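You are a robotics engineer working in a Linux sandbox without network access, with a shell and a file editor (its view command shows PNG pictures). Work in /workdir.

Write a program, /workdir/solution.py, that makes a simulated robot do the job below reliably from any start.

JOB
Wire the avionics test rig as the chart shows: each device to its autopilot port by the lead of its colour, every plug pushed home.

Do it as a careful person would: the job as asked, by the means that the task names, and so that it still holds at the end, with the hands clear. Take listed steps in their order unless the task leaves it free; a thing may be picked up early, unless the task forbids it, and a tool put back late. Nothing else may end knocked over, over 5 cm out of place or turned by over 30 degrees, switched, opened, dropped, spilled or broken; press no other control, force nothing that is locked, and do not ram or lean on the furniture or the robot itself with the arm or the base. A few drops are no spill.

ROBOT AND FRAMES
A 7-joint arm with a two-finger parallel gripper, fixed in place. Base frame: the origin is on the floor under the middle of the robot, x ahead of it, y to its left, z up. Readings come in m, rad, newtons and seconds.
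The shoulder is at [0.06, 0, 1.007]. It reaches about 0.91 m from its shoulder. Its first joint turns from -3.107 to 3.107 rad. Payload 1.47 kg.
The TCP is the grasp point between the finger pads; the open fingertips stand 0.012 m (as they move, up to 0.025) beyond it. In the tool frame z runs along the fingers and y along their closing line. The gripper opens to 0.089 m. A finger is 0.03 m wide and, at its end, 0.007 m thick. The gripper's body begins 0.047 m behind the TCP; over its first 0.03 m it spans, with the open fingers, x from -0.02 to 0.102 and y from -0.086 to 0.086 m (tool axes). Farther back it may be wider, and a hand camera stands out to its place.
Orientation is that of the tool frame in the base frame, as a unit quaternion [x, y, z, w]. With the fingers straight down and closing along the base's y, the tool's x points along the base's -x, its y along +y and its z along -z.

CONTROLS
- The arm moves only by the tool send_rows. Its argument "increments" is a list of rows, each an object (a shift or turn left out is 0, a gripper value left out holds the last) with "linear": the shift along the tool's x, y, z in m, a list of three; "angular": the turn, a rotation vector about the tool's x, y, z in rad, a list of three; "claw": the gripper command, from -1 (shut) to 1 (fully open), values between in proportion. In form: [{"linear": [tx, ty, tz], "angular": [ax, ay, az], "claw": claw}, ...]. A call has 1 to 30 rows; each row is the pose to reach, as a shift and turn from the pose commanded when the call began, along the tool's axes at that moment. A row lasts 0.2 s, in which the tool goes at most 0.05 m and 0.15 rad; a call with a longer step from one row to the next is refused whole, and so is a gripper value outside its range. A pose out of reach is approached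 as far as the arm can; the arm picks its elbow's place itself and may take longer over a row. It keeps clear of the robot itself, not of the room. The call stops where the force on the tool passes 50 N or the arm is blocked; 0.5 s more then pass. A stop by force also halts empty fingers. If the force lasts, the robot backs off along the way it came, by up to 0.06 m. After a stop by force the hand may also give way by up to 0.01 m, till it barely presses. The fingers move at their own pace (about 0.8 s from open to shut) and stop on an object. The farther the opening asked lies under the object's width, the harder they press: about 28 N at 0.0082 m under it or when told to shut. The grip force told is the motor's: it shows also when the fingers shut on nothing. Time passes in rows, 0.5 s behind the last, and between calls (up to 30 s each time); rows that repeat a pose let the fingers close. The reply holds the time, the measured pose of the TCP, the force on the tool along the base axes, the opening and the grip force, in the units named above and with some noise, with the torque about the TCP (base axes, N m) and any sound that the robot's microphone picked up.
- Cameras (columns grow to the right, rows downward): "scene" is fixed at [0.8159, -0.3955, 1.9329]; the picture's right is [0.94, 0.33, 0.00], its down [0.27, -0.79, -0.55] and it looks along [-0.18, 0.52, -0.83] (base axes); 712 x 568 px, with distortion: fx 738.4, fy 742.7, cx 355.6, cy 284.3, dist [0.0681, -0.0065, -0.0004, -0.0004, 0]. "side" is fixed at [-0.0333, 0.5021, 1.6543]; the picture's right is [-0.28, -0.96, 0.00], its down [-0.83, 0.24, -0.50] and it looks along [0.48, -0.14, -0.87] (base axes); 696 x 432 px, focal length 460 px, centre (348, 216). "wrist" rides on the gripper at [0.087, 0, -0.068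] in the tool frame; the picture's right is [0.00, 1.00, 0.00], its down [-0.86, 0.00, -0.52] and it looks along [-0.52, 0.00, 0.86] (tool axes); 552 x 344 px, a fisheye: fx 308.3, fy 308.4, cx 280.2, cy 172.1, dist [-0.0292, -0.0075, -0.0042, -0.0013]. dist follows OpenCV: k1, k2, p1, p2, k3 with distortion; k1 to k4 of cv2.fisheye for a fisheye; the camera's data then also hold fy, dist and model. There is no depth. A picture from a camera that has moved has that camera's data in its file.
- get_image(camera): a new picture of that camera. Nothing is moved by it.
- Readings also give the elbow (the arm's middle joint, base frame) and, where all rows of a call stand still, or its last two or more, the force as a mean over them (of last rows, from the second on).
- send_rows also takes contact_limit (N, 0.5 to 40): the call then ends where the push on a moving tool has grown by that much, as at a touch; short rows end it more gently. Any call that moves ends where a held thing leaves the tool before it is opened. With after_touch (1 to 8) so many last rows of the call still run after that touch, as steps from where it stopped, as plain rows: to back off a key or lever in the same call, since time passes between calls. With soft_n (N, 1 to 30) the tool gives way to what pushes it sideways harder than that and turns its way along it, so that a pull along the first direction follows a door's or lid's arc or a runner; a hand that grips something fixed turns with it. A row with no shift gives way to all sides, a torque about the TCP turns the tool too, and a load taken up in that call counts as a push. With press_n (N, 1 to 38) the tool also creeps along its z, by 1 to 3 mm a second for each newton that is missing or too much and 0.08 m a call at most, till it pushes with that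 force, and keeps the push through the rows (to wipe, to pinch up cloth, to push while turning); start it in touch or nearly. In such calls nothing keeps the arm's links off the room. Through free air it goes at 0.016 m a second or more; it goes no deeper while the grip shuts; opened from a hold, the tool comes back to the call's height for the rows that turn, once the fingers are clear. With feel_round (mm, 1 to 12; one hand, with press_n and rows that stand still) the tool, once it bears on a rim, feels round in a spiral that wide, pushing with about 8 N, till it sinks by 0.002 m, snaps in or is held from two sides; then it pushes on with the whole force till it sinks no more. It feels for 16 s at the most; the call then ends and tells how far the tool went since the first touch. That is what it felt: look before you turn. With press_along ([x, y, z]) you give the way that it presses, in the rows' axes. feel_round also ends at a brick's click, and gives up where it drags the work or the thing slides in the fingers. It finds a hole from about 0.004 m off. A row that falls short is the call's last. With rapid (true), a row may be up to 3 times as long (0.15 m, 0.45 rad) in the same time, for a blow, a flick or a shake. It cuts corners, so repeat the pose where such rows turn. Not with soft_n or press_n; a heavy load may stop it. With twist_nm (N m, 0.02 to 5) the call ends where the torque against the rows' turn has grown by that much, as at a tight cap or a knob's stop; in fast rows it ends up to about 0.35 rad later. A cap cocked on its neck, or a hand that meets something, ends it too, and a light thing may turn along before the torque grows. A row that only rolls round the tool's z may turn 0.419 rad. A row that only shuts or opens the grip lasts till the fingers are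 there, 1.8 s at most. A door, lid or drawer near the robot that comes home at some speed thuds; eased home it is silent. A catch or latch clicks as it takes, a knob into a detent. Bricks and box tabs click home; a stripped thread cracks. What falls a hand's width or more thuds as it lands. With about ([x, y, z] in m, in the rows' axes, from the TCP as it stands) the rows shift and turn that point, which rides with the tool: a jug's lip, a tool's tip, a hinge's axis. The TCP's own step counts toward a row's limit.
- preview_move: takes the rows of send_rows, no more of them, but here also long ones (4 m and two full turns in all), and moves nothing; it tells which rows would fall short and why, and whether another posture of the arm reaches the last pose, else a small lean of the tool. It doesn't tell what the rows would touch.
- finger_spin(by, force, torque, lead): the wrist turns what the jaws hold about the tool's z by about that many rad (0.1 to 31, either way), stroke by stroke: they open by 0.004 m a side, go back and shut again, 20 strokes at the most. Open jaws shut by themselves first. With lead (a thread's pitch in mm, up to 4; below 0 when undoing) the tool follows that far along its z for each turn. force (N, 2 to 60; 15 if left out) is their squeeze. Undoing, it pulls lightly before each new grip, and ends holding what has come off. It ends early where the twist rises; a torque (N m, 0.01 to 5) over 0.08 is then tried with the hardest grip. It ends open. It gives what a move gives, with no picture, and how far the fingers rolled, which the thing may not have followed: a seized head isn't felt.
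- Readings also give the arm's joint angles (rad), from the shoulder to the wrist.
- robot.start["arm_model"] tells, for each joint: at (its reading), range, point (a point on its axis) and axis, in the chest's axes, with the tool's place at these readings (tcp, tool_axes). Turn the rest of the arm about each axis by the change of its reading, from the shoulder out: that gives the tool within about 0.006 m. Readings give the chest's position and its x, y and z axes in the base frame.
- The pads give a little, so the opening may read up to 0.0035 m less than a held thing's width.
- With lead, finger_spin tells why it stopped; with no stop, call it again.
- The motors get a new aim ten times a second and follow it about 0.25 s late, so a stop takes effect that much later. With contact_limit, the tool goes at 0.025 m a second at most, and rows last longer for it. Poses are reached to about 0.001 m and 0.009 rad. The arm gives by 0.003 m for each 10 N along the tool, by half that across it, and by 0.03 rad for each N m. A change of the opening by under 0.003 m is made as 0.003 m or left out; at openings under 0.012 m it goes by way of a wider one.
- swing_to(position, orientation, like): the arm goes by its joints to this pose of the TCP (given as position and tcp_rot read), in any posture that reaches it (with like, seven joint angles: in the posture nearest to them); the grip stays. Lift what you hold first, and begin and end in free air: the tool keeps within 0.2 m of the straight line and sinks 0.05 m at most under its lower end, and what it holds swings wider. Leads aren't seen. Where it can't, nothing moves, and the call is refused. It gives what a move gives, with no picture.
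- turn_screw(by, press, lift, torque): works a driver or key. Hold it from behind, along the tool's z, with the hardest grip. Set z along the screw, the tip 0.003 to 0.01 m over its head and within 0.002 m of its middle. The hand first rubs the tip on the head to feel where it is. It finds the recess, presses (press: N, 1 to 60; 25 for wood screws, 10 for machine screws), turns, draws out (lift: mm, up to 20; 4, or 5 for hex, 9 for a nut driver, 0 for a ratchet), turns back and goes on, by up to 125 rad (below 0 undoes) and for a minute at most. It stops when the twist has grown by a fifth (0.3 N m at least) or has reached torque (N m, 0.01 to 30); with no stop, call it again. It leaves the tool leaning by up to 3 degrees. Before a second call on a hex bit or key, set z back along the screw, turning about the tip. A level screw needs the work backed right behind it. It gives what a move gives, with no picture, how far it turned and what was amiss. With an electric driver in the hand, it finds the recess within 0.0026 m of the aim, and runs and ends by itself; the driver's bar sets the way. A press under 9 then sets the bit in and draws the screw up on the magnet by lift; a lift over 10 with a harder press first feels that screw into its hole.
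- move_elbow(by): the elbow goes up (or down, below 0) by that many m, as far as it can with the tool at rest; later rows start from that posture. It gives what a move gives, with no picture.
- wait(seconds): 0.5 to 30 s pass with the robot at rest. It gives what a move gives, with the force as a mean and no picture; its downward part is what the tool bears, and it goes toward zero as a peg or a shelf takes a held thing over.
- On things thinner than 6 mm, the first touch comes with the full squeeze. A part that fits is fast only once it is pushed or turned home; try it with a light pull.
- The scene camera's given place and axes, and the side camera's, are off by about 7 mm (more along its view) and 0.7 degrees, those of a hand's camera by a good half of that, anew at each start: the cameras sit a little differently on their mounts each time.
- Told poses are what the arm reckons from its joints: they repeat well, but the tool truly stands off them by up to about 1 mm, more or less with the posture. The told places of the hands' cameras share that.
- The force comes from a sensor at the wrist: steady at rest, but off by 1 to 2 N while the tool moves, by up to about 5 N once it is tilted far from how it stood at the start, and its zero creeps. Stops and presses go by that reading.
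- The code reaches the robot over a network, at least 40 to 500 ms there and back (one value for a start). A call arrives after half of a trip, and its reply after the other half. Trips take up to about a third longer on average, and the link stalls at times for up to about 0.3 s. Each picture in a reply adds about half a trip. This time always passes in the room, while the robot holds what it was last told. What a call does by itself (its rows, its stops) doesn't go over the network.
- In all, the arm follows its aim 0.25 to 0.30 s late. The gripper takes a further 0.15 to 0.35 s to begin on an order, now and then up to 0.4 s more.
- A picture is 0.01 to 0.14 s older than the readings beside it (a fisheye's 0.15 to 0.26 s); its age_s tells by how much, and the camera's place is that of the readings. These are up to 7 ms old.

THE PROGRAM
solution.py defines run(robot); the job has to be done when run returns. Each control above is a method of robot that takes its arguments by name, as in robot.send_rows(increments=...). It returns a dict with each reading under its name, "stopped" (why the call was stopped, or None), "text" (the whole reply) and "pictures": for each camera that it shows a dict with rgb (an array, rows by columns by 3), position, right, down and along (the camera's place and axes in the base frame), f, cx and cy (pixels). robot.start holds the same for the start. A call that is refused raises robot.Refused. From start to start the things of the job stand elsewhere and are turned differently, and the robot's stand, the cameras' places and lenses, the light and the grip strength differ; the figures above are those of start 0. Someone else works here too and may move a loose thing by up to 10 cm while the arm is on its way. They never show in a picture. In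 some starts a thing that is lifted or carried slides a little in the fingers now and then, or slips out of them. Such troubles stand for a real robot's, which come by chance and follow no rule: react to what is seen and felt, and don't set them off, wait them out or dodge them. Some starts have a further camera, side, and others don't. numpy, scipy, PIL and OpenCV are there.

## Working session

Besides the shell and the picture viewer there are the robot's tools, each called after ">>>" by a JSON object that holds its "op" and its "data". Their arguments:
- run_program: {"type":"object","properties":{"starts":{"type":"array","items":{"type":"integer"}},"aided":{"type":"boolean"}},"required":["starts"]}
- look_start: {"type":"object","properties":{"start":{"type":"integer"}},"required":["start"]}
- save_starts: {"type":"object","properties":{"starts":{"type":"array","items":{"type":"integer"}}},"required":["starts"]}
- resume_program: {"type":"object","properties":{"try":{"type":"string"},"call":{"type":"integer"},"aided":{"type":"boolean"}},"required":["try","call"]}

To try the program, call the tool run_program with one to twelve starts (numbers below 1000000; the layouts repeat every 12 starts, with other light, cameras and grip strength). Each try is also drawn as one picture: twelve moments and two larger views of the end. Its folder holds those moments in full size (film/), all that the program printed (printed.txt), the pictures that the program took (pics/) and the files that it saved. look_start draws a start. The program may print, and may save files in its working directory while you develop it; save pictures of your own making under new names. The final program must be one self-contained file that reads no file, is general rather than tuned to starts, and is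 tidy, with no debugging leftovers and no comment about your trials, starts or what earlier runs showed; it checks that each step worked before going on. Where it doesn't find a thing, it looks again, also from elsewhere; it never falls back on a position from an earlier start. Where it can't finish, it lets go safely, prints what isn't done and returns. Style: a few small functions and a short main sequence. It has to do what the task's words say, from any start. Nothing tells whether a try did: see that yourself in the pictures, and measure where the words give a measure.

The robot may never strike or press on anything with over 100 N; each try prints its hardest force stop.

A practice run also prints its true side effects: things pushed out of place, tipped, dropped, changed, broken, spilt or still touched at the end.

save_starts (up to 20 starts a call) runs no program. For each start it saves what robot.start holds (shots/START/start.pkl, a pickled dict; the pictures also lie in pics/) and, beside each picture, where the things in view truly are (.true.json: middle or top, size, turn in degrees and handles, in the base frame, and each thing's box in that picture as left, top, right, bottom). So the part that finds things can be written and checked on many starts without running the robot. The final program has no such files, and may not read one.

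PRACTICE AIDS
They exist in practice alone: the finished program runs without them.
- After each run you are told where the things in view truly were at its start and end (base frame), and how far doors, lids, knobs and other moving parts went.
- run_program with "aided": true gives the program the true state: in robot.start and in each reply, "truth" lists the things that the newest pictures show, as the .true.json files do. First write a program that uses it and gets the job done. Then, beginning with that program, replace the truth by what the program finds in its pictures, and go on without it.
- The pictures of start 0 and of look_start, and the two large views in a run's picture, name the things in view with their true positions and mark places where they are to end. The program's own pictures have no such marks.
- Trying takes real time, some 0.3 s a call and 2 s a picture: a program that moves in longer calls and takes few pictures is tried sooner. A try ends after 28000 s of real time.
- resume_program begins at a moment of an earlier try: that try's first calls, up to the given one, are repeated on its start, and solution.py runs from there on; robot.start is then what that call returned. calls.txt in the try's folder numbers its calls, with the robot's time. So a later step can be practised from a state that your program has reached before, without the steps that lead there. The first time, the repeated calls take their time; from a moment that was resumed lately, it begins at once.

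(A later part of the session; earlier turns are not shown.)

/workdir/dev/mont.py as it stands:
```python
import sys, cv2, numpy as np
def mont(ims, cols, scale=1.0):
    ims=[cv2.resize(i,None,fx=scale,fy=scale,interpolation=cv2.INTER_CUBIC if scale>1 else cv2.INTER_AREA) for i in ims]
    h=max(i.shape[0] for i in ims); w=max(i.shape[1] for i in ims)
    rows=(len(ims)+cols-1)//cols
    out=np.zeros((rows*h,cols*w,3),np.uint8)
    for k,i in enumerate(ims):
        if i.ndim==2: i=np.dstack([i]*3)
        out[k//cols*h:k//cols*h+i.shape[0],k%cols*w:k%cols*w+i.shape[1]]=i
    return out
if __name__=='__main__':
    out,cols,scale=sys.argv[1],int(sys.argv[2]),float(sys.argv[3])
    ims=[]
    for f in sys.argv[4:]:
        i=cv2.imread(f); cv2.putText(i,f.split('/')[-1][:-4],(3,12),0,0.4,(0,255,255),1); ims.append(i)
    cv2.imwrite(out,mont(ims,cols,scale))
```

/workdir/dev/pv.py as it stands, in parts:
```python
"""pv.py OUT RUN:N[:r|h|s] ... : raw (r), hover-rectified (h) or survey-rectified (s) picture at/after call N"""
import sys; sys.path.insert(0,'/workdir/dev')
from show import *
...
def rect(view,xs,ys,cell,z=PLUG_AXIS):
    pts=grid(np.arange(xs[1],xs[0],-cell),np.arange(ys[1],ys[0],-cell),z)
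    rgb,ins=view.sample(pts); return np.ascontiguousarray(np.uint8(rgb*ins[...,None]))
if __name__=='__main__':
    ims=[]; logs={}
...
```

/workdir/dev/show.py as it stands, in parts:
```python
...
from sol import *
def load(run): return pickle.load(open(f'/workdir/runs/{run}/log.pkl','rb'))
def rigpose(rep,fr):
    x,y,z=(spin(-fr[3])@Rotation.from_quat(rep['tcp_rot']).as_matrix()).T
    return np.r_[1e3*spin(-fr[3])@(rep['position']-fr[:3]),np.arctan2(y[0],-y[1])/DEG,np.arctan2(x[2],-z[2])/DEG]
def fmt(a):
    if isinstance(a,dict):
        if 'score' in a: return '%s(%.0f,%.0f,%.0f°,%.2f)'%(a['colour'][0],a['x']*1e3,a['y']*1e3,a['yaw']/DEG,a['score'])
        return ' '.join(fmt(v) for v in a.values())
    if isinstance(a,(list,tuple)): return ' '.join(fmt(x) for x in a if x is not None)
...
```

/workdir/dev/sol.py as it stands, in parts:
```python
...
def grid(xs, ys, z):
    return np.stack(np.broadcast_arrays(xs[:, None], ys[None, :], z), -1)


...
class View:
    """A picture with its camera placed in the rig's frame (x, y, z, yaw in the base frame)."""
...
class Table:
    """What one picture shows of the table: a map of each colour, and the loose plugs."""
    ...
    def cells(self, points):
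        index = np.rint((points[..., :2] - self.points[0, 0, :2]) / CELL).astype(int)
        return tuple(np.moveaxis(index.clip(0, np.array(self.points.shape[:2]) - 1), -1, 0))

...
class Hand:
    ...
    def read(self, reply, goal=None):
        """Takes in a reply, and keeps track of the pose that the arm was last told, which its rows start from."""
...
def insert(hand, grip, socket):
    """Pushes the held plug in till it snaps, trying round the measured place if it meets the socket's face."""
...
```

```bash
cd /workdir; python - <<'E'
import re
s=open('dev/show.py').read()
s=s.replace("def load(run): return pickle.load(open(f'/workdir/runs/{run}/log.pkl','rb'))","""def load(run):
    try: return pickle.load(open(f'/workdir/runs/{run}/log.pkl','rb'))
    except Exception:
        u=pickle._Unpickler(open(f'/workdir/runs/{run}/log.pkl','rb'))
        try: u.load()
        except Exception: pass
        st=u.metastack+[u.stack]
        return [e for e in list(st[0][0])+list(st[1]) if isinstance(e,tuple)]""")
open('dev/show.py','w').write(s)
E
python dev/brief.py 012_start19 012_start20 012_start21 2>&1 | cut -c1-220
```

```text
=== 012_start19 [0.5248 0.4044 0.7283 0.7849] [-0.0011 -0.0003 -0.0001 0.0024 0.0054 0.0042] floor 0.9 z 729.2
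34 64s ELEVATOR y(-23,-49,99°,1.43) c36 E3 w26.1 down y(-60,-110,96°,1.42) c0 S0 w16.0 pull-165,365 h-1.3,0.6,0.2 p0 [snap x-21]
72 172s POWER r(-27,73,-96°,1.45) c28 E0 w26.1 down r(-71,84,-99°,1.46) c0 S0 w16.0 pull-65,-305 h-0.3,0.1,0.6 p0 [snap x-21]
106 262s 3 y(-117,9,-99°,1.37) c16 S0 !take:at the yellow plug w26.1@112
=== 012_start20 [0.7087 -0.0359 0.7302 0.0004] [0.0013 -0.0014 -0.0076 -0.0109 -0.0024 0.0007] floor -0.4 z 729.8
34 55s POWER r(-17,-1,-87°,1.48) c26 E-3 w26.0 down r(-58,-1,-87°,1.48) c0 S0 w16.1 pull-65,-305 h-3.6,-1.2,-0.9 p-0 [snap x-19]
65 122s ELEVATOR y(-21,-68,99°,1.44) c27 E6 w26.0 down y(-59,-70,102°,1.42) c0 S0 w16.1 pull-85,275 h-0.8,-0.7,-0.2 p-0 [snap x-21]
96 192s 6 r(-95,-12,78°,1.49) c2 S-6 w16.1 pull-95,-72 h0.8,-0.7,-0.4 p-0 [snap x-28]
114 225s COMPASS g(-24,60,-93°,1.45) c25 E0 w26.0 down g(-114,82,-99°,1.48) c0 S0 w16.1 pull-145,-230 h-2.3,-1.0,-0.1 p-1 [snap x-19]
145 297s 7 g(-87,65,57°,1.48) c7 S0 w16.1 pull-87,-108 h-0.5,-0.8,-0.0 p-1 [snap x-20] P38
164 338s 3 y(-68,-34,-84°,1.42) c0 S0 w16.1 pull-80,36 h-1.5,-1.1,-0.0 p-0 [snap x-20]
182 371s AILERON o(-127,-60,81°,1.41) c0 S0 w16.1 pull-45,330 h0.6,-1.0,-0.4 p-0 [snap x-22]
201 419s 1 o(-130,14,-93°,1.43) c35 S25 w16.3 down o(-110,6,-99°,1.39) c0 S0 w16.1 pull-110,108 h-1.2,-0.8,-1.0 p-0 [snap x-18] P38
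233 478s 5 w(-145,40,-81°,1.51) c0 S0 w16.1 pull-145,-36 h-2.3,-1.0,-0.8 p-2 [snap x-20]
251 514s MOTOR w(-163,253,96°,1.53) c0 S0 w16.1 pull-163,165 h1.1,-1.1,0.5 p0 [snap x-22]
269 551s RADIO b(-212,50,-90°,1.45) c0 S0 w16.1 pull-185,-225 h-1.7,-1.2,-0.5 p-0 [snap x-20]
288 601s 4 b(-195,116,105°,1.50) c0 S0 w16.1 pull-190,0 h0.2,-0.5,0.2 p-0 [snap x-22]
307 641s RUDDER p(-150,-66,78°,1.47) c11 S0 w16.8 pull-165,220 !carry:purple lead is caught w17.3@315 down
=== 012_start21 [0.7105 -0.0363 0.7298 -0.0007] [-0.0068 -0.0015 0.0056 -0.0010 -0.0002 -0.0005] floor -0.2 z 729.6
46 77s ELEVATOR y(-44,-35,78°,1.40) c0 S0 w15.9 pull-55,365 h3.0,-0.8,0.7 p0 [snap x-24]
71 141s COMPASS g(-66,65,-105°,1.47) c0 S0 w15.9 pull-95,-350 h-0.6,-1.0,0.5 p-0 [snap x-20]
96 209s 7 g(-60,20,78°,1.49) c27 E-6 w26.1 down g(-57,53,84°,1.46) c0 S0 w15.9 pull-80,-108 h0.8,-0.7,2.3 p-11 [snap x-26]
132 284s POWER r(-109,59,-93°,1.45) c9 S0 w15.9 pull-165,-305 h0.7,-1.2,0.4 p-0 [snap x-22]
151 340s 3 y(-86,4,-63°,1.39) c0 S0 w15.9 pull-86,36 h0.0,-1.0,0.3 p-0 [snap x-22]
169 375s RADIO b(-104,-57,-36°,1.46) c0 S0 w15.9 pull-95,-255 h-0.4,-0.9,0.3 p-0 [snap x-21]
187 420s 6 r(-136,-20,81°,1.47) c29 E-9 w26.1 down r(-111,-24,78°,1.47) c0 S0 w16.5 pull-111,-72 h1.6,-0.8,1.5 p-6 [snap x-23] P38
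218 485s 4 b(-174,78,90°,1.48) c2 S0 w15.9 pull-174,0 h1.4,-0.9,0.1 p0 [snap x-23]
236 526s AILERON o(-142,-59,75°,1.35) c10 S0 w15.9 pull-175,330 !carry:orange lead is caught w16.5@244 down
```

```bash
cd /workdir; cat runs/012_start19/pics/010_wrist.json; cat > dev/sv.py <<'E'
"""sv.py OUT COLS RUN [first last]: all survey pictures of a run (from pics/), rectified"""
import sys,json,glob; sys.path.insert(0,'/workdir/dev')
from show import *
from pv import rect
def pics(run):
    out=[]
    for f in sorted(glob.glob(f'/workdir/runs/{run}/pics/*_wrist.json'),key=lambda f:int(f.split('/')[-1].split('_')[0])):
        d=json.load(open(f)); d={k:(np.array(v) if isinstance(v,list) else v) for k,v in d.items()}
        d['rgb']=cv2.imread(f.replace('.json','.png'))[...,::-1].copy(); d['n']=int(f.split('/')[-1].split('_')[0]); out.append(d)
    return out
def frame_of(run):
    log=load(run); return [e[4] for e in log if e[0]=='call' and e[4]][-1]
if __name__=='__main__':
    run=sys.argv[3]; fr,mo=frame_of(run); ims=[]
    for p in pics(run):
        v=View(p,fr,mo)
        if v.place[2]>0.3 and abs(v.place[1])<0.03 and p['n']>25:
            im=rect(v,(-0.24,0.03),(-0.38,0.40),0.00125); cv2.putText(im,'%d'%p['n'],(3,14),0,0.45,(255,0,255),1); ims.append(im)
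    if len(sys.argv)>4: ims=ims[int(sys.argv[4]):int(sys.argv[5])]
    cols=int(sys.argv[2]); ims=[np.pad(i,((0,2),(0,2),(0,0))) for i in ims]
    while len(ims)%cols: ims.append(ims[0]*0)
    cv2.imwrite(sys.argv[1],np.vstack([np.hstack(ims[i:i+cols]) for i in range(0,len(ims),cols)])[...,::-1])
E
python dev/sv.py tmp/a.png 2 012_start19 0 12; python dev/sv.py tmp/b.png 2 012_start19 12 24
```

```text
{"position": [0.5359, 0.3762, 1.0166], "right": [0.3427, -0.9394, -0.0004], "down": [-0.9027, -0.3293, 0.277], "along": [-0.2604, -0.0946, -0.9609], "f": 308.3, "cx": 280.2, "cy": 172.1, "fy": 308.4, "dist": [-0.0292, -0.0075, -0.0042, -0.0013], "model": "fisheye", "age_s": 0.204}
```

View /workdir/tmp/a.png

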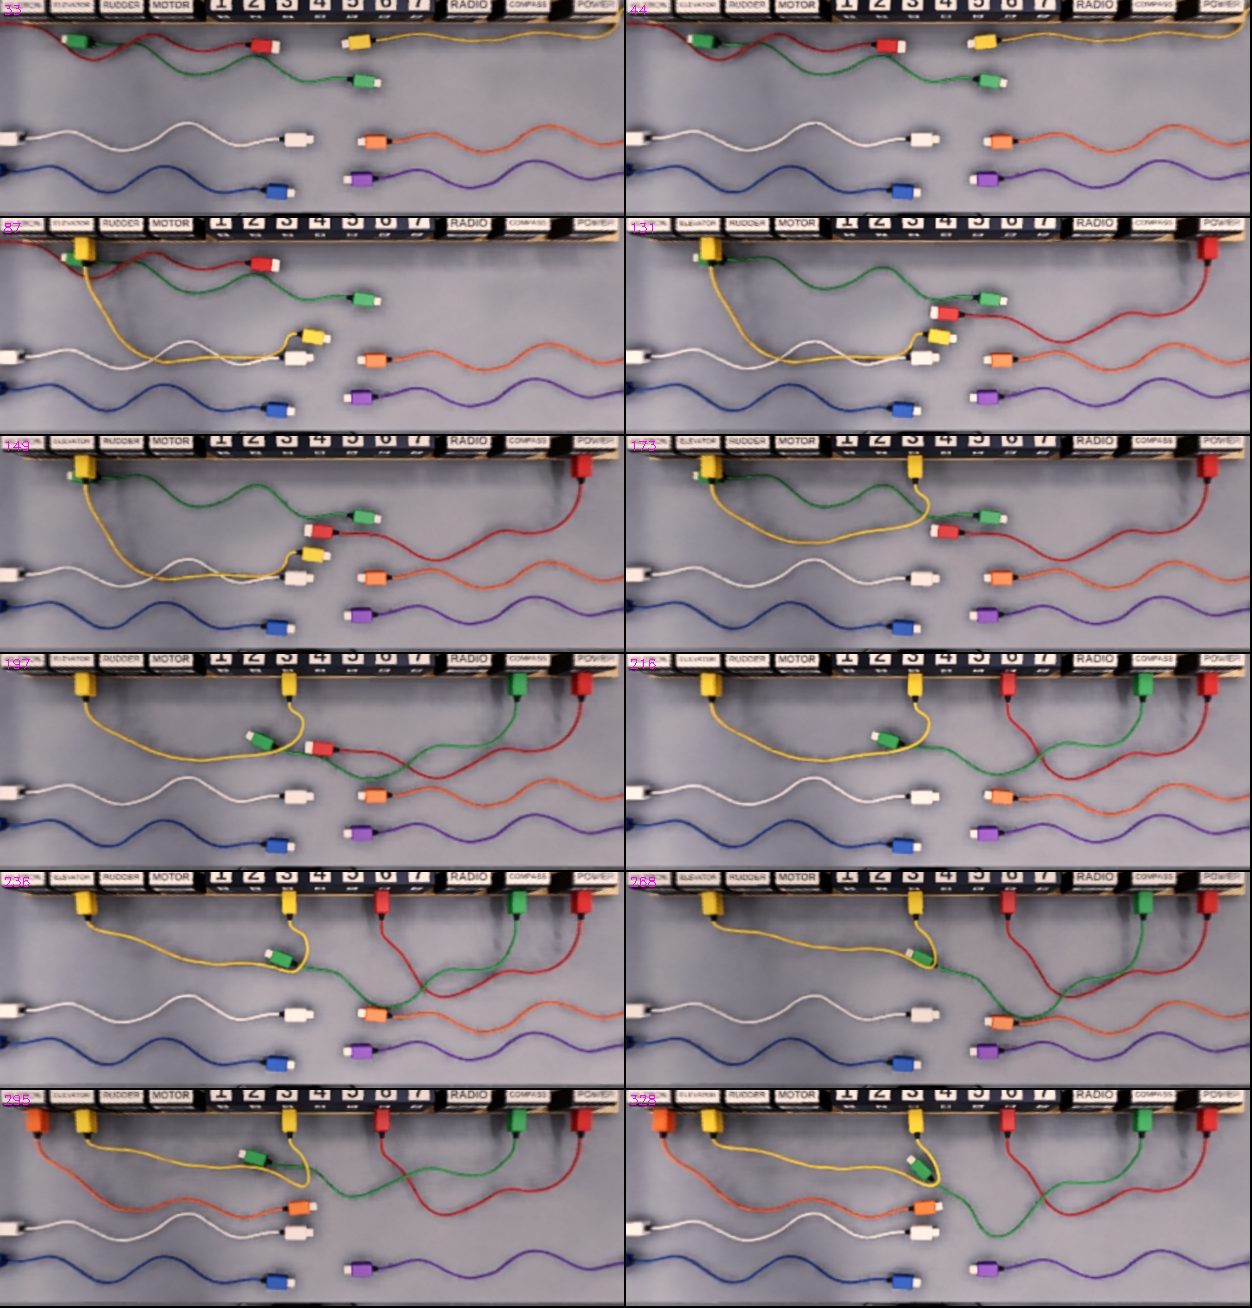

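View /workdir/tmp/b.png

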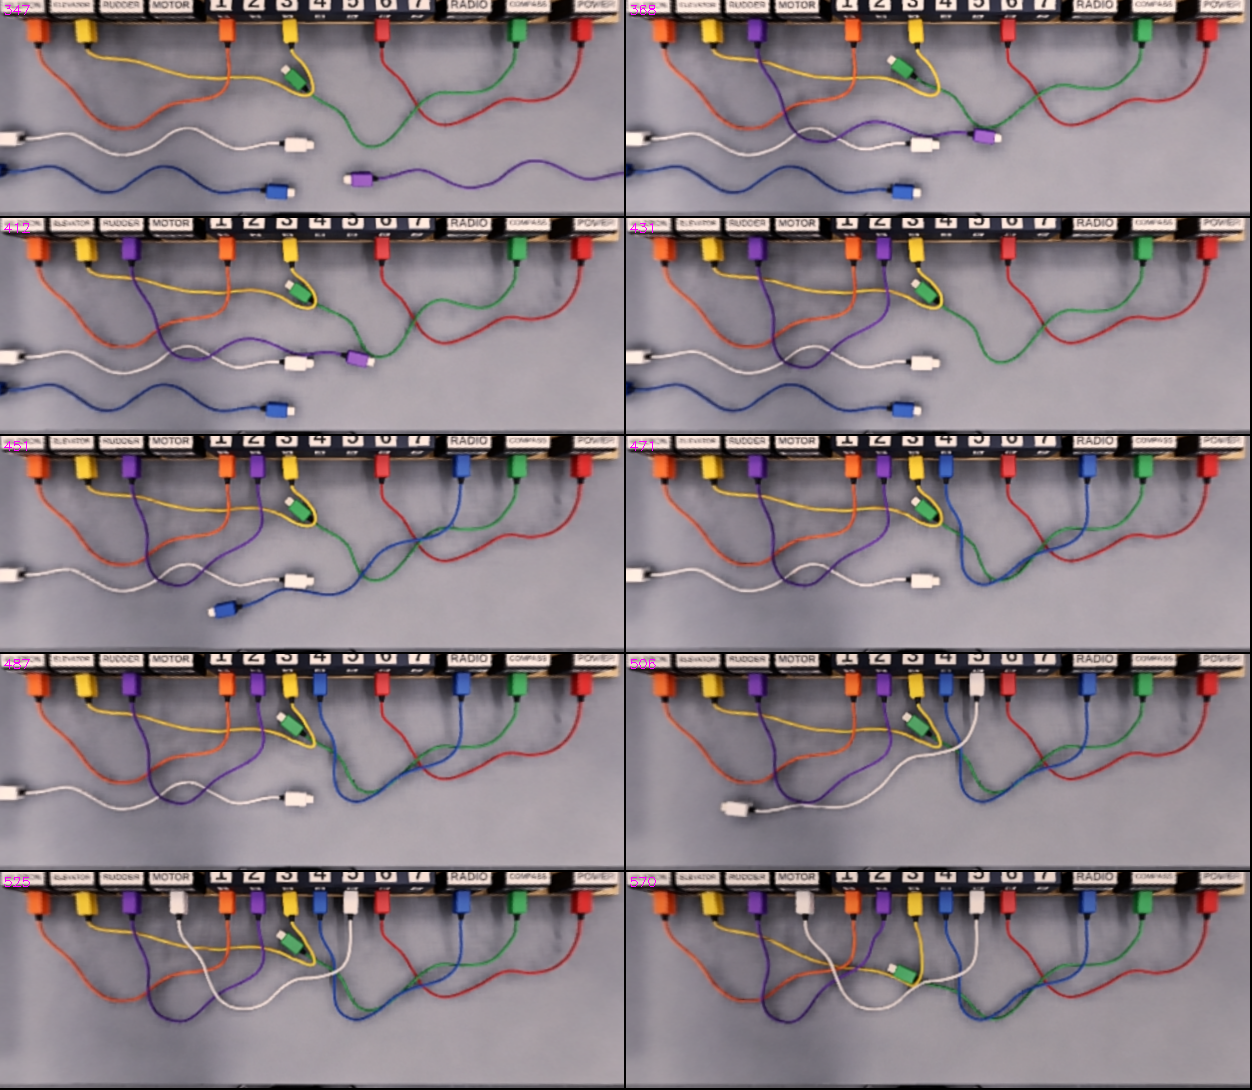

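```bash
cd /workdir; cat runs/012_start20/printed.txt | head -8;  python dev/sv.py tmp/a.png 2 012_start20 12 24; cat runs/012_start21/printed.txt | head -4; python dev/sv.py tmp/b.png 2 012_start21 8 16; grep -i -n "stop\|force" runs/012_start20/calls.txt | head
```

```text
the purple lead is caught
the plug has slipped out of the fingers
the purple lead is caught
Not done: []
Traceback (most recent call last):
the orange lead is caught
the orange plug does not lie right in the fingers
Not done: []
Traceback (most recent call last):
```

View /workdir/tmp/a.png

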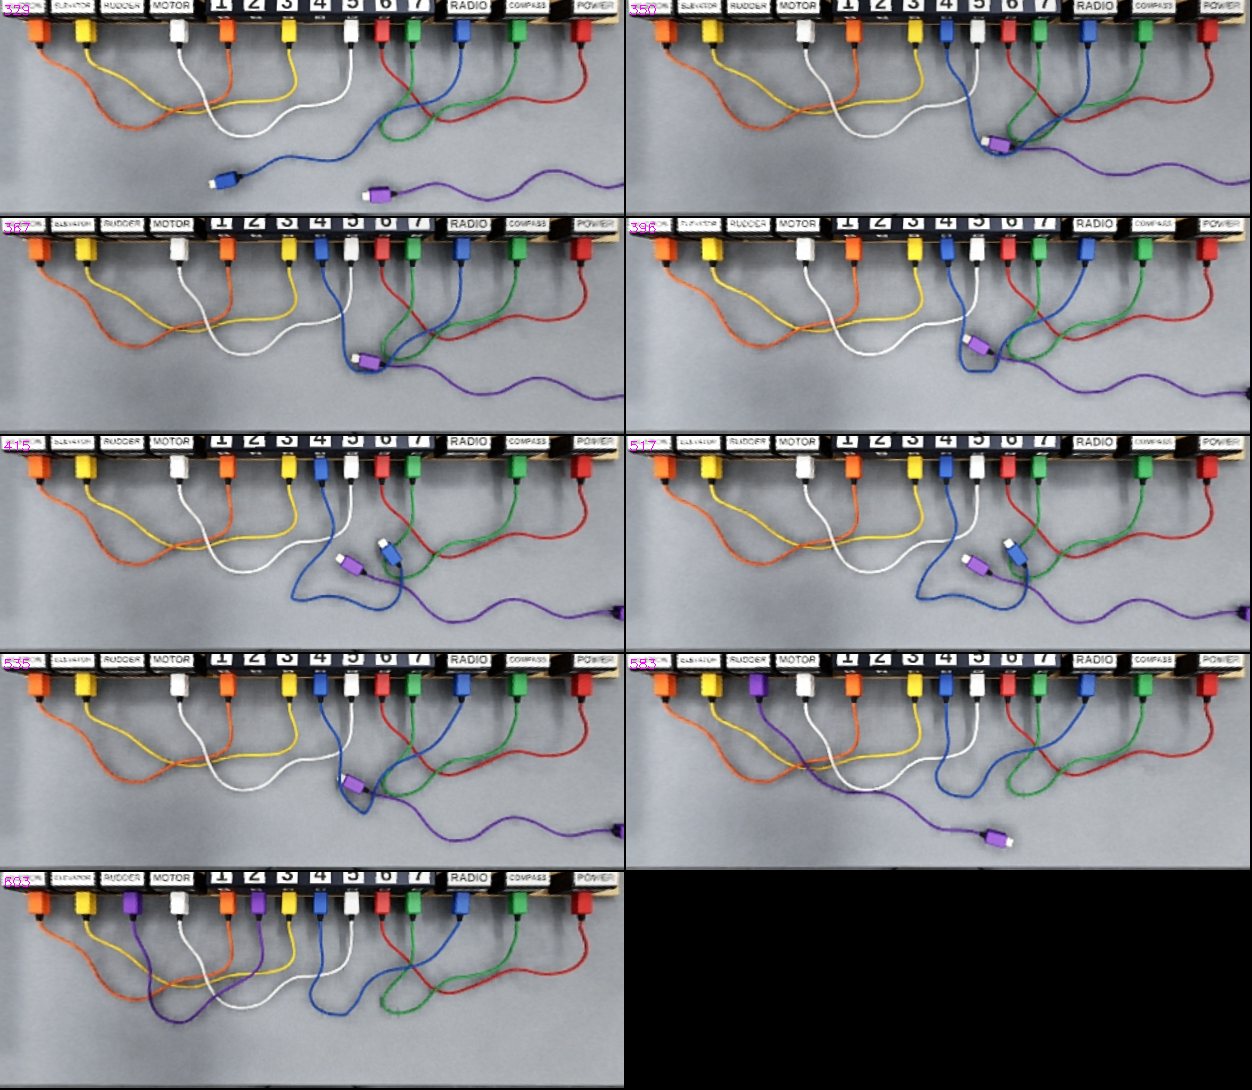

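View /workdir/tmp/b.png

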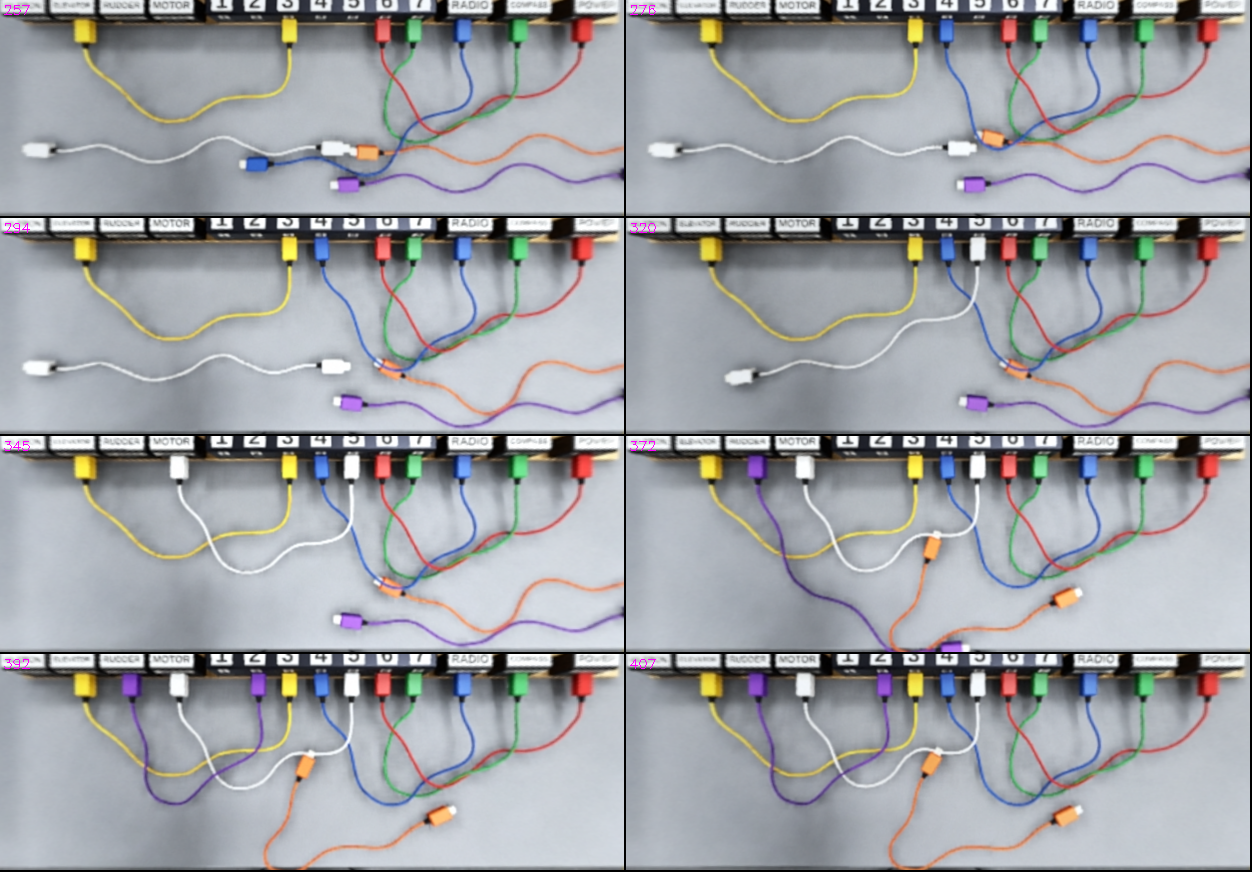

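```bash
cd /workdir; python dev/brief.py $(ls runs | grep -E "^(010|011|012)_") > tmp/all.txt 2>&1; python - <<'E'
import re,numpy as np
run=None; rows={}
for l in open('/workdir/tmp/all.txt'):
    if l.startswith('==='): run=l.split()[1]; rows[run]=[]; continue
    for m in re.finditer(r'c\d+ (S-?\d+) w([\d.]+)(.*?)(?= c\d+ [SE]|$)',l):
        rows[run].append((float(m[2]),m[1],l.split()[2],m[3][:110]))
for run,r in rows.items():
    if not r: continue
    med=np.median([x[0] for x in r])
    odd=[x for x in r if abs(x[0]-med)>0.15 or '!' in x[3]]
    print(run,med,len(r))
    for x in odd: print('     %+.1f'%(x[0]-med),*x[1:])
E
```

```text
010_start0 16.1 14
010_start10 16.1 17
     +0.2 S12 6  down r(-81,36,102°,1.42)
     +0.0 S0 ELEVATOR  pull-65,365 P38 !insert:not go into ELEVATOR w16.1@179 down
010_start11 15.9 16
010_start3 15.9 8
     +0.0 S0 ELEVATOR  pull-75,335 !carry:out of the fingers w0.0@74
     +0.0 S0 1  pull-80,108 P38 REFUSED row 1 steps farther than a row can; nothing moved !insert:row can; nothing moved w15.
010_start4 16.0 17
     +0.5 S0 POWER  pull-145,-305 [snap x-20]
     +0.5 S0 6  pull-141,-72 [snap x-17] P38
     +0.0 S0 AILERON  pull-115,330 P38 !insert:out of the fingers w0.0@191
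     +0.0 S-6 AILERON  pull-45,330 P38 !insert:not go into AILERON w16.0@240 down
     +0.0 S-6 AILERON  pull-55,330 P38 P38 !insert:not go into AILERON w16.0@347 down
     +0.0 S0 AILERON  pull-75,330 REFUSED row 1 steps farther than a row can; nothing moved !insert:row can; nothing moved w16.0@37
010_start5 16.0 15
     +0.3 S0 COMPASS  pull-145,-350 [snap x-23]
     +0.0 S0 RUDDER  pull-145,370 P38 P38 !insert:not go into RUDDER w16.0@261 down
     +0.0 S0 2  pull-158,72 P38 !insert:not go into 2 w16.0@312 down REFUSED row 1 steps farther than a row can; nothing move
010_start6 16.0 10
010_start7 15.9 19
     +0.0 S0 7  pull-81,-108 !carry:green lead is caught w16.4@147 down
     +0.0 S-6 7  pull-80,-108 !carry:green lead is caught w15.9@162 down
     +0.0 S0 7  pull-80,-108 !carry:green lead is caught w16.4@177 down [pop x-85] STOP(stopped in row 6: the for)
010_start8 15.9 14
010_start9 16.0 17
     +0.4 S0 POWER  pull-165,-305 [snap x-19]
     +0.0 S0 RADIO  pull-115,-255 P38 P38 !insert:not go into RADIO w16.0@156 down
011_start1 16.1 1
011_start2 16.0 1
011_start5 16.0 1
012_start12 16.1 14
012_start13 16.0 14
     +0.4 S0 3  pull-169,36 h2.3,0.9,0.4 p1 [snap x-24]
012_start14 16.1 3
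012_start15 16.1 5
     +0.0 S0 6  pull-104,-72 !carry:red lead is caught w16.1@131 down
012_start16 16.0 15
     +0.4 S0 POWER  pull-145,-305 h-0.4,-1.0,-1.5 p1 [snap x-22]
012_start17 16.1 17
012_start18 16.1 5
012_start19 16.0 2
012_start20 16.1 14
     +0.2 S25 1  down o(-110,6,-99°,1.39)
     +0.7 S0 RUDDER  pull-165,220 !carry:purple lead is caught w17.3@315 down
012_start21 15.9 9
     +0.6 S0 6  pull-111,-72 h1.6,-0.8,1.5 p-6 [snap x-23] P38
     +0.0 S0 AILERON  pull-175,330 !carry:orange lead is caught w16.5@244 down
012_start22 15.9 9
     +0.5 S25 6  down r(-149,3,99°,1.45)
012_start23 16.0 10
```

```bash
cd /workdir; for n in 14 15 18 22 23; do grep -v -E "^(Trace|  |_pick)" runs/012_start$n/printed.txt | tr '\n' ';'; echo; done; python dev/brief.py 012_start14 012_start15 012_start18 012_start22 012_start23 | grep -E "===|!" | cut -c1-200; python dev/sv.py tmp/a.png 2 012_start14 2 14;  python dev/sv.py tmp/b.png 2 012_start18 2 14
```

```text
the yellow plug does not lie right in the fingers;the yellow lead is caught;the yellow plug does not lie right in the fingers;something is in the way at the white plug;the blue plug sits askew in the fingers;something is in the way at the orange plug;Not done: [];
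the red lead is caught;Not done: [];
the red plug is hemmed in;the red plug is hemmed in;something is in the way at the red plug;something is in the way at the red plug;Not done: [];
the yellow lead is caught;the white plug sits askew in the fingers;Not done: [];
the orange plug is hemmed in;the white plug sits askew in the fingers;the white plug sits askew in the fingers;Not done: [];
=== 012_start14 [0.7079 -0.0346 0.7286 0.0002] [0.0004 -0.0048 0.0017 0.0001 0.0022 0.0018] floor 0.5 z 729.1
104 210s 3 y(-60,-56,-81°,1.31) c41 S-6 !take:right in the fingers w18.3@111
=== 012_start15 [0.5606 -0.0346 0.7292 -0.0003] [0.0022 -0.0026 -0.0020 -0.0072 0.0014 -0.0007] floor 0.1 z 729.3
123 284s 6 r(-104,18,63°,1.38) c7 S0 w16.1 pull-104,-72 !carry:red lead is caught w16.1@131 down
=== 012_start18 [0.4410 -0.4890 0.7287 -0.7846] [-0.0020 0.0015 0.0039 0.0050 -0.0072 0.0024] floor -0.2 z 728.5
194 445s 6 r(-139,-9,78°,1.44) c95 E-9 !pick_up:plug is hemmed in w88.8@197
=== 012_start22 [0.4401 -0.4193 0.7288 -0.7852] [-0.0019 0.0030 -0.0060 0.0055 0.0007 0.0101] floor 0.4 z 729.2
224 466s 3 y(-103,-59,-93°,1.22) c45 S0 STOP(stopped in row 1: the hel) w16.4 pull-103,36 !carry:yellow lead is caught w16.4@233 down
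=== 012_start23 [0.6598 -0.0342 0.7296 -0.0008] [-0.0003 -0.0035 -0.0005 -0.0003 -0.0035 -0.0018] floor -0.1 z 729.5
219 431s 1 o(-138,20,-90°,1.39) c30 S12 w16.0 down o(-134,25,-93°,1.31) c35 S18 w16.0 down o(-123,19,-93°,1.32) c32 E0 w26.0 down !pick_up:plug is hemmed in w34.0@257
```

View /workdir/tmp/a.png

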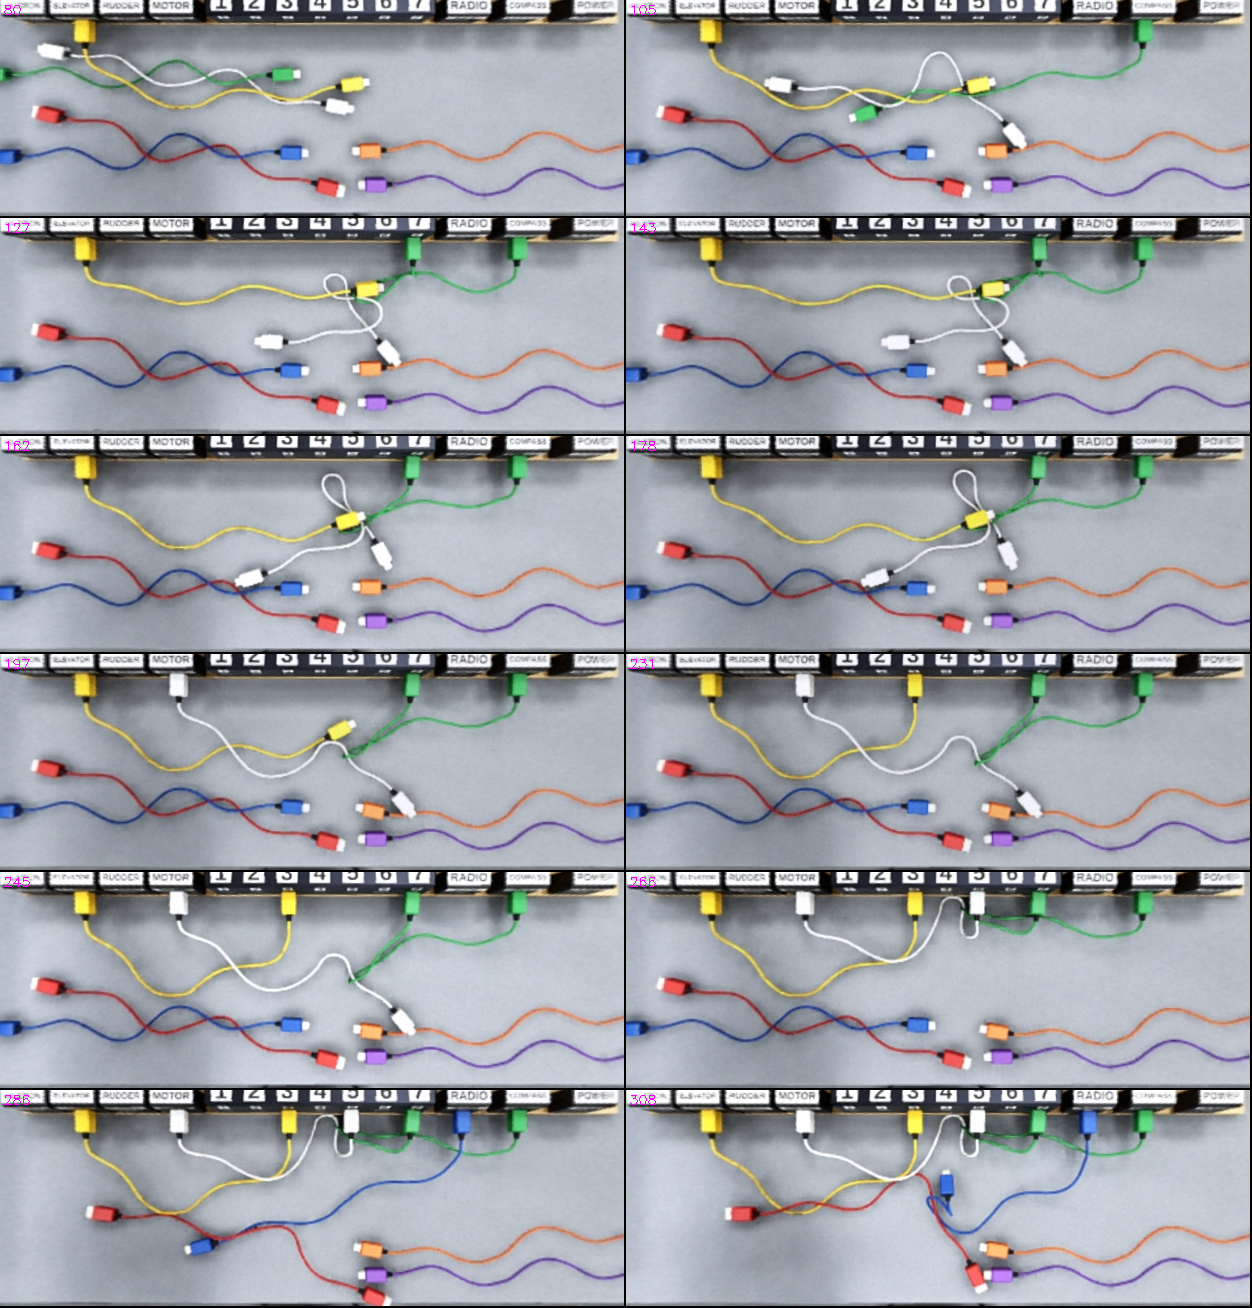

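View /workdir/tmp/b.png

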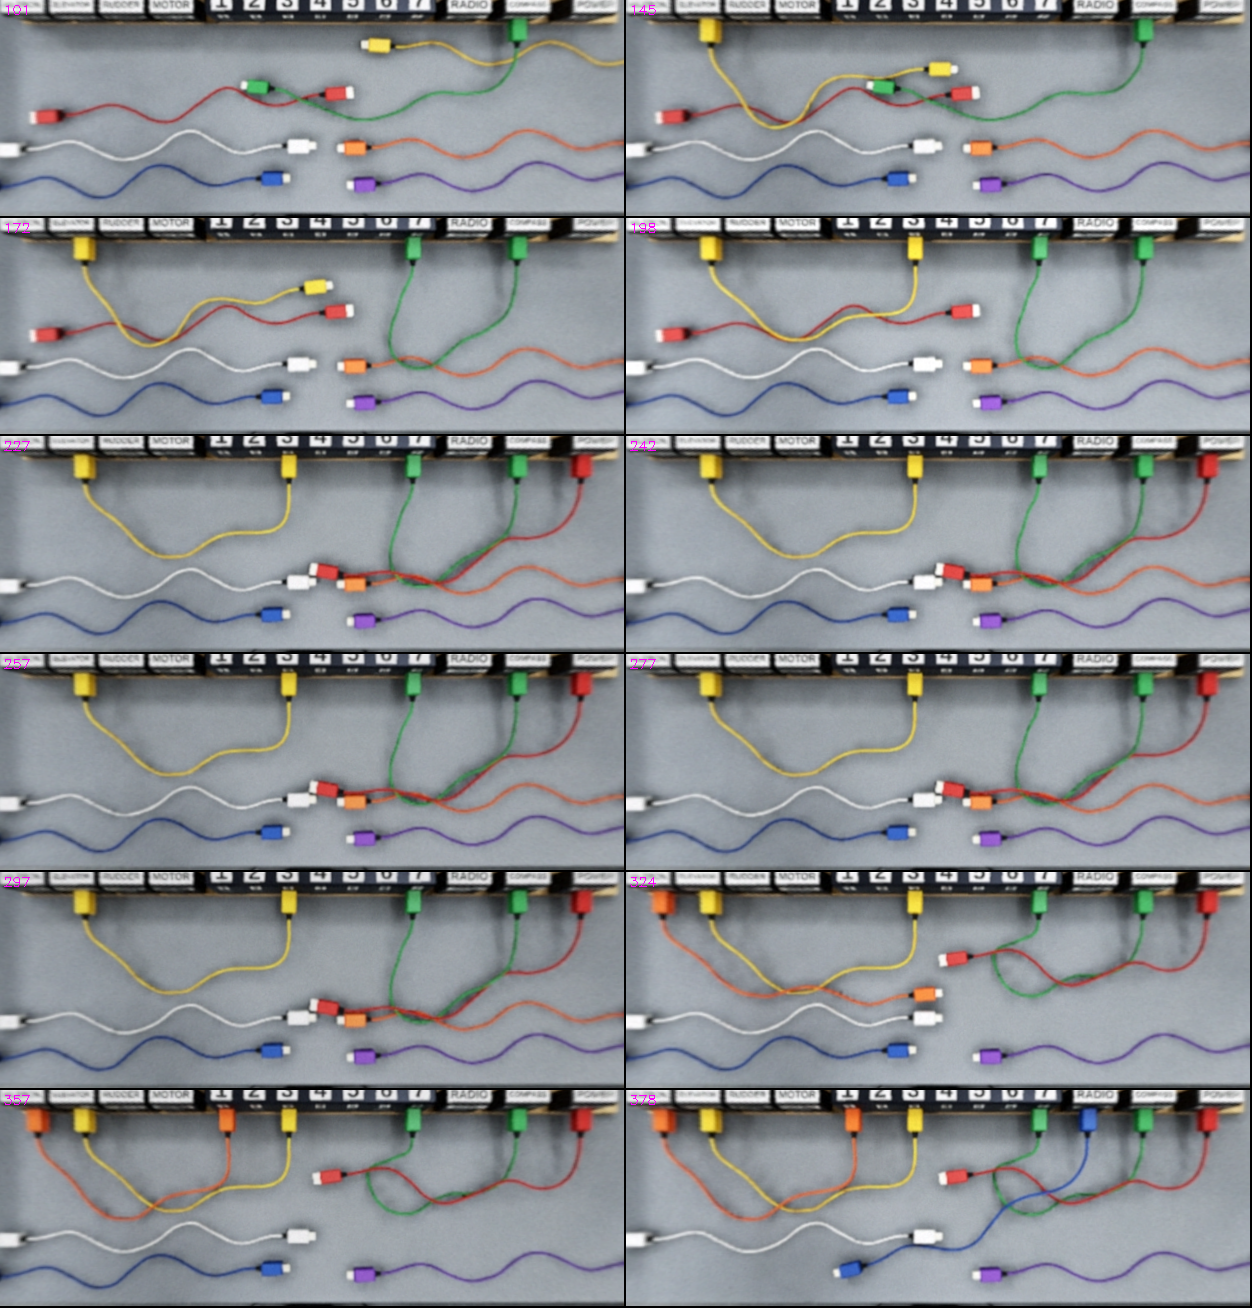

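```bash
cd /workdir; cat > dev/first.py <<'E'
import sys; sys.path.insert(0,'/workdir/dev')
from sv import *
ims=[]
for n in range(12,24):
    run='012_start%d'%n; fr,mo=frame_of(run)
    p=[p for p in pics(run) if p['n']>25 and View(p,fr,mo).place[2]>0.3][0]
    im=rect(View(p,fr,mo),(-0.27,0.02),(-0.46,0.46),0.0014); cv2.putText(im,'%d'%n,(3,14),0,0.45,(255,0,255),1); ims.append(np.pad(im,((0,2),(0,2),(0,0))))
cv2.imwrite('tmp/a.png',np.vstack([np.hstack(ims[i:i+2]) for i in range(0,12,2)])[...,::-1])
E
python dev/first.py
```

```text
(no output)
```

View /workdir/tmp/a.png

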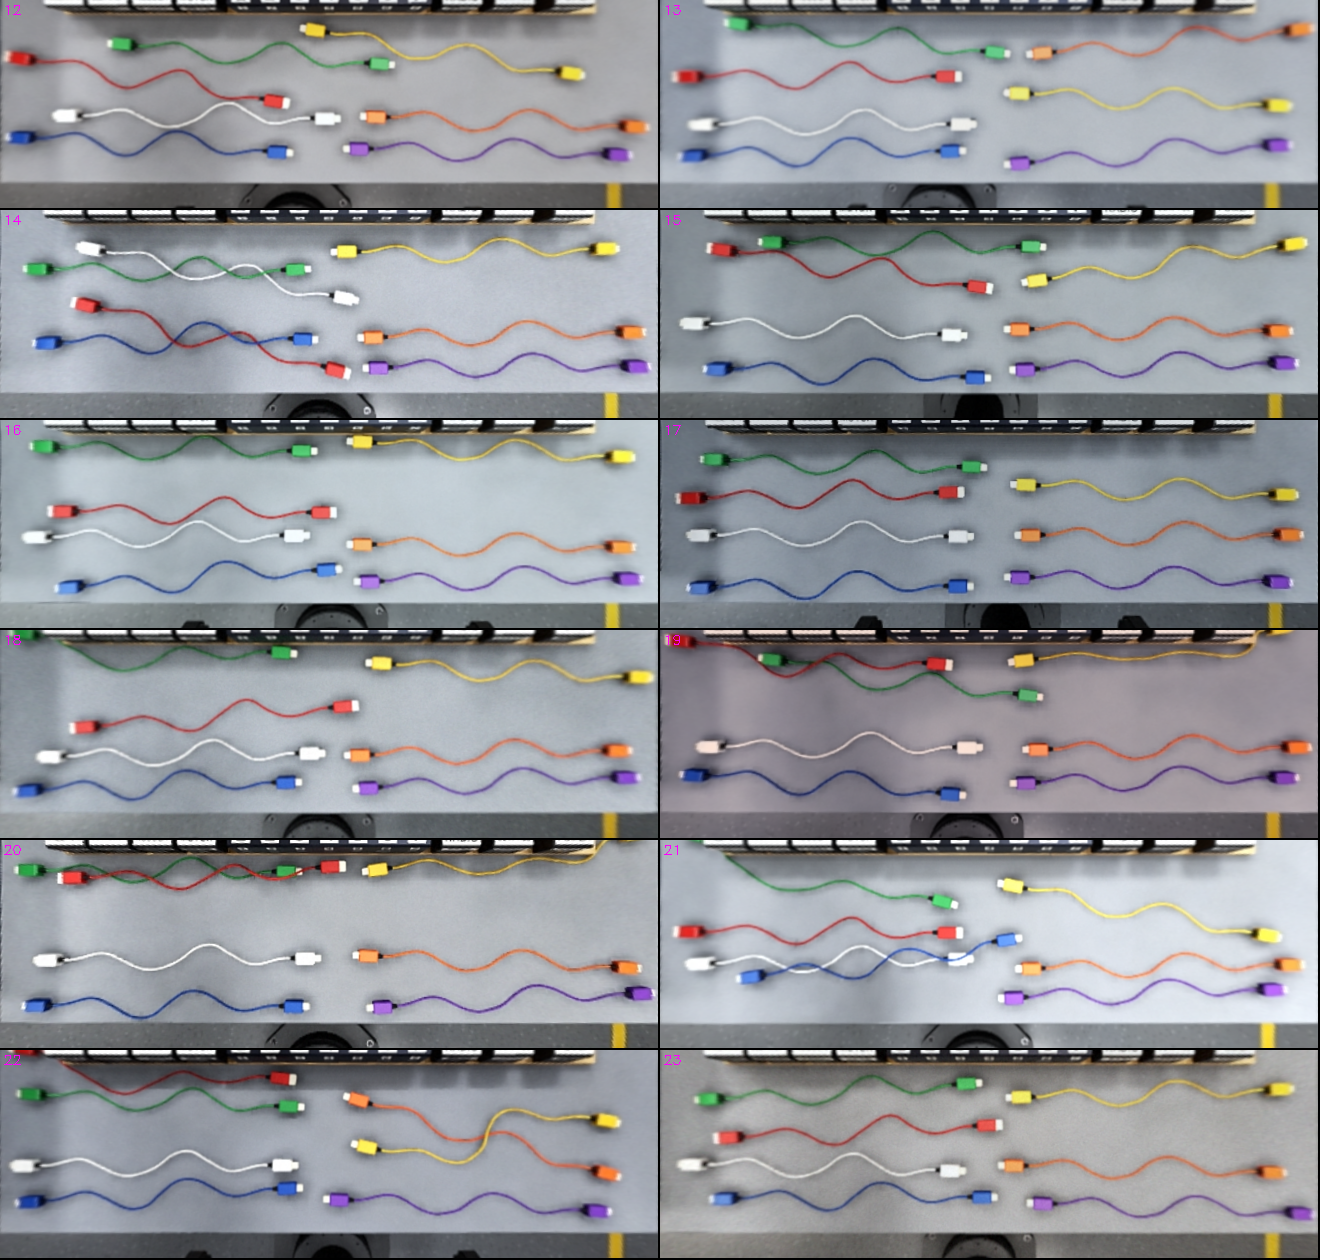

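```bash
cd /workdir; cat > dev/cross.py <<'E'
import sys; sys.path.insert(0,'/workdir/dev')
from sv import *
ims=[]
COL={'red':(255,0,0),'orange':(255,140,0),'yellow':(255,255,0),'green':(0,200,0),'blue':(40,90,255),'purple':(170,0,255),'white':(255,255,255)}
for n,xs,ys in ((14,(-0.11,-0.02),(0.03,0.33)),(14,(-0.21,-0.12),(0.0,0.3)),(19,(-0.08,0.01),(0.06,0.36)),(20,(-0.07,0.02),(0.03,0.33)),(21,(-0.19,-0.1),(0.03,0.33)),(22,(-0.14,-0.05),(-0.35,-0.05))):
    run='012_start%d'%n; fr,mo=frame_of(run)
    p=[p for p in pics(run) if p['n']>25 and View(p,fr,mo).place[2]>0.3][0]; v=View(p,fr,mo)
    im=rect(v,xs,ys,0.0005)
    T=Table(v,(-0.27,0.06),(-0.49,0.49),set())
    pts=grid(np.arange(xs[1],xs[0],-0.0005),np.arange(ys[1],ys[0],-0.0005),0); c=T.cells(pts)
    m=np.uint8(sum(T.maps[k][c][...,None]*np.array(COL[k]) for k in COL).clip(0,255))
    ims.append(np.pad(np.hstack([im,m])[:180,:1200],((0,2),(0,0),(0,0))))
cv2.imwrite('tmp/a.png',np.vstack(ims)[...,::-1])
E
python dev/cross.py
```

```text
(no output)
```

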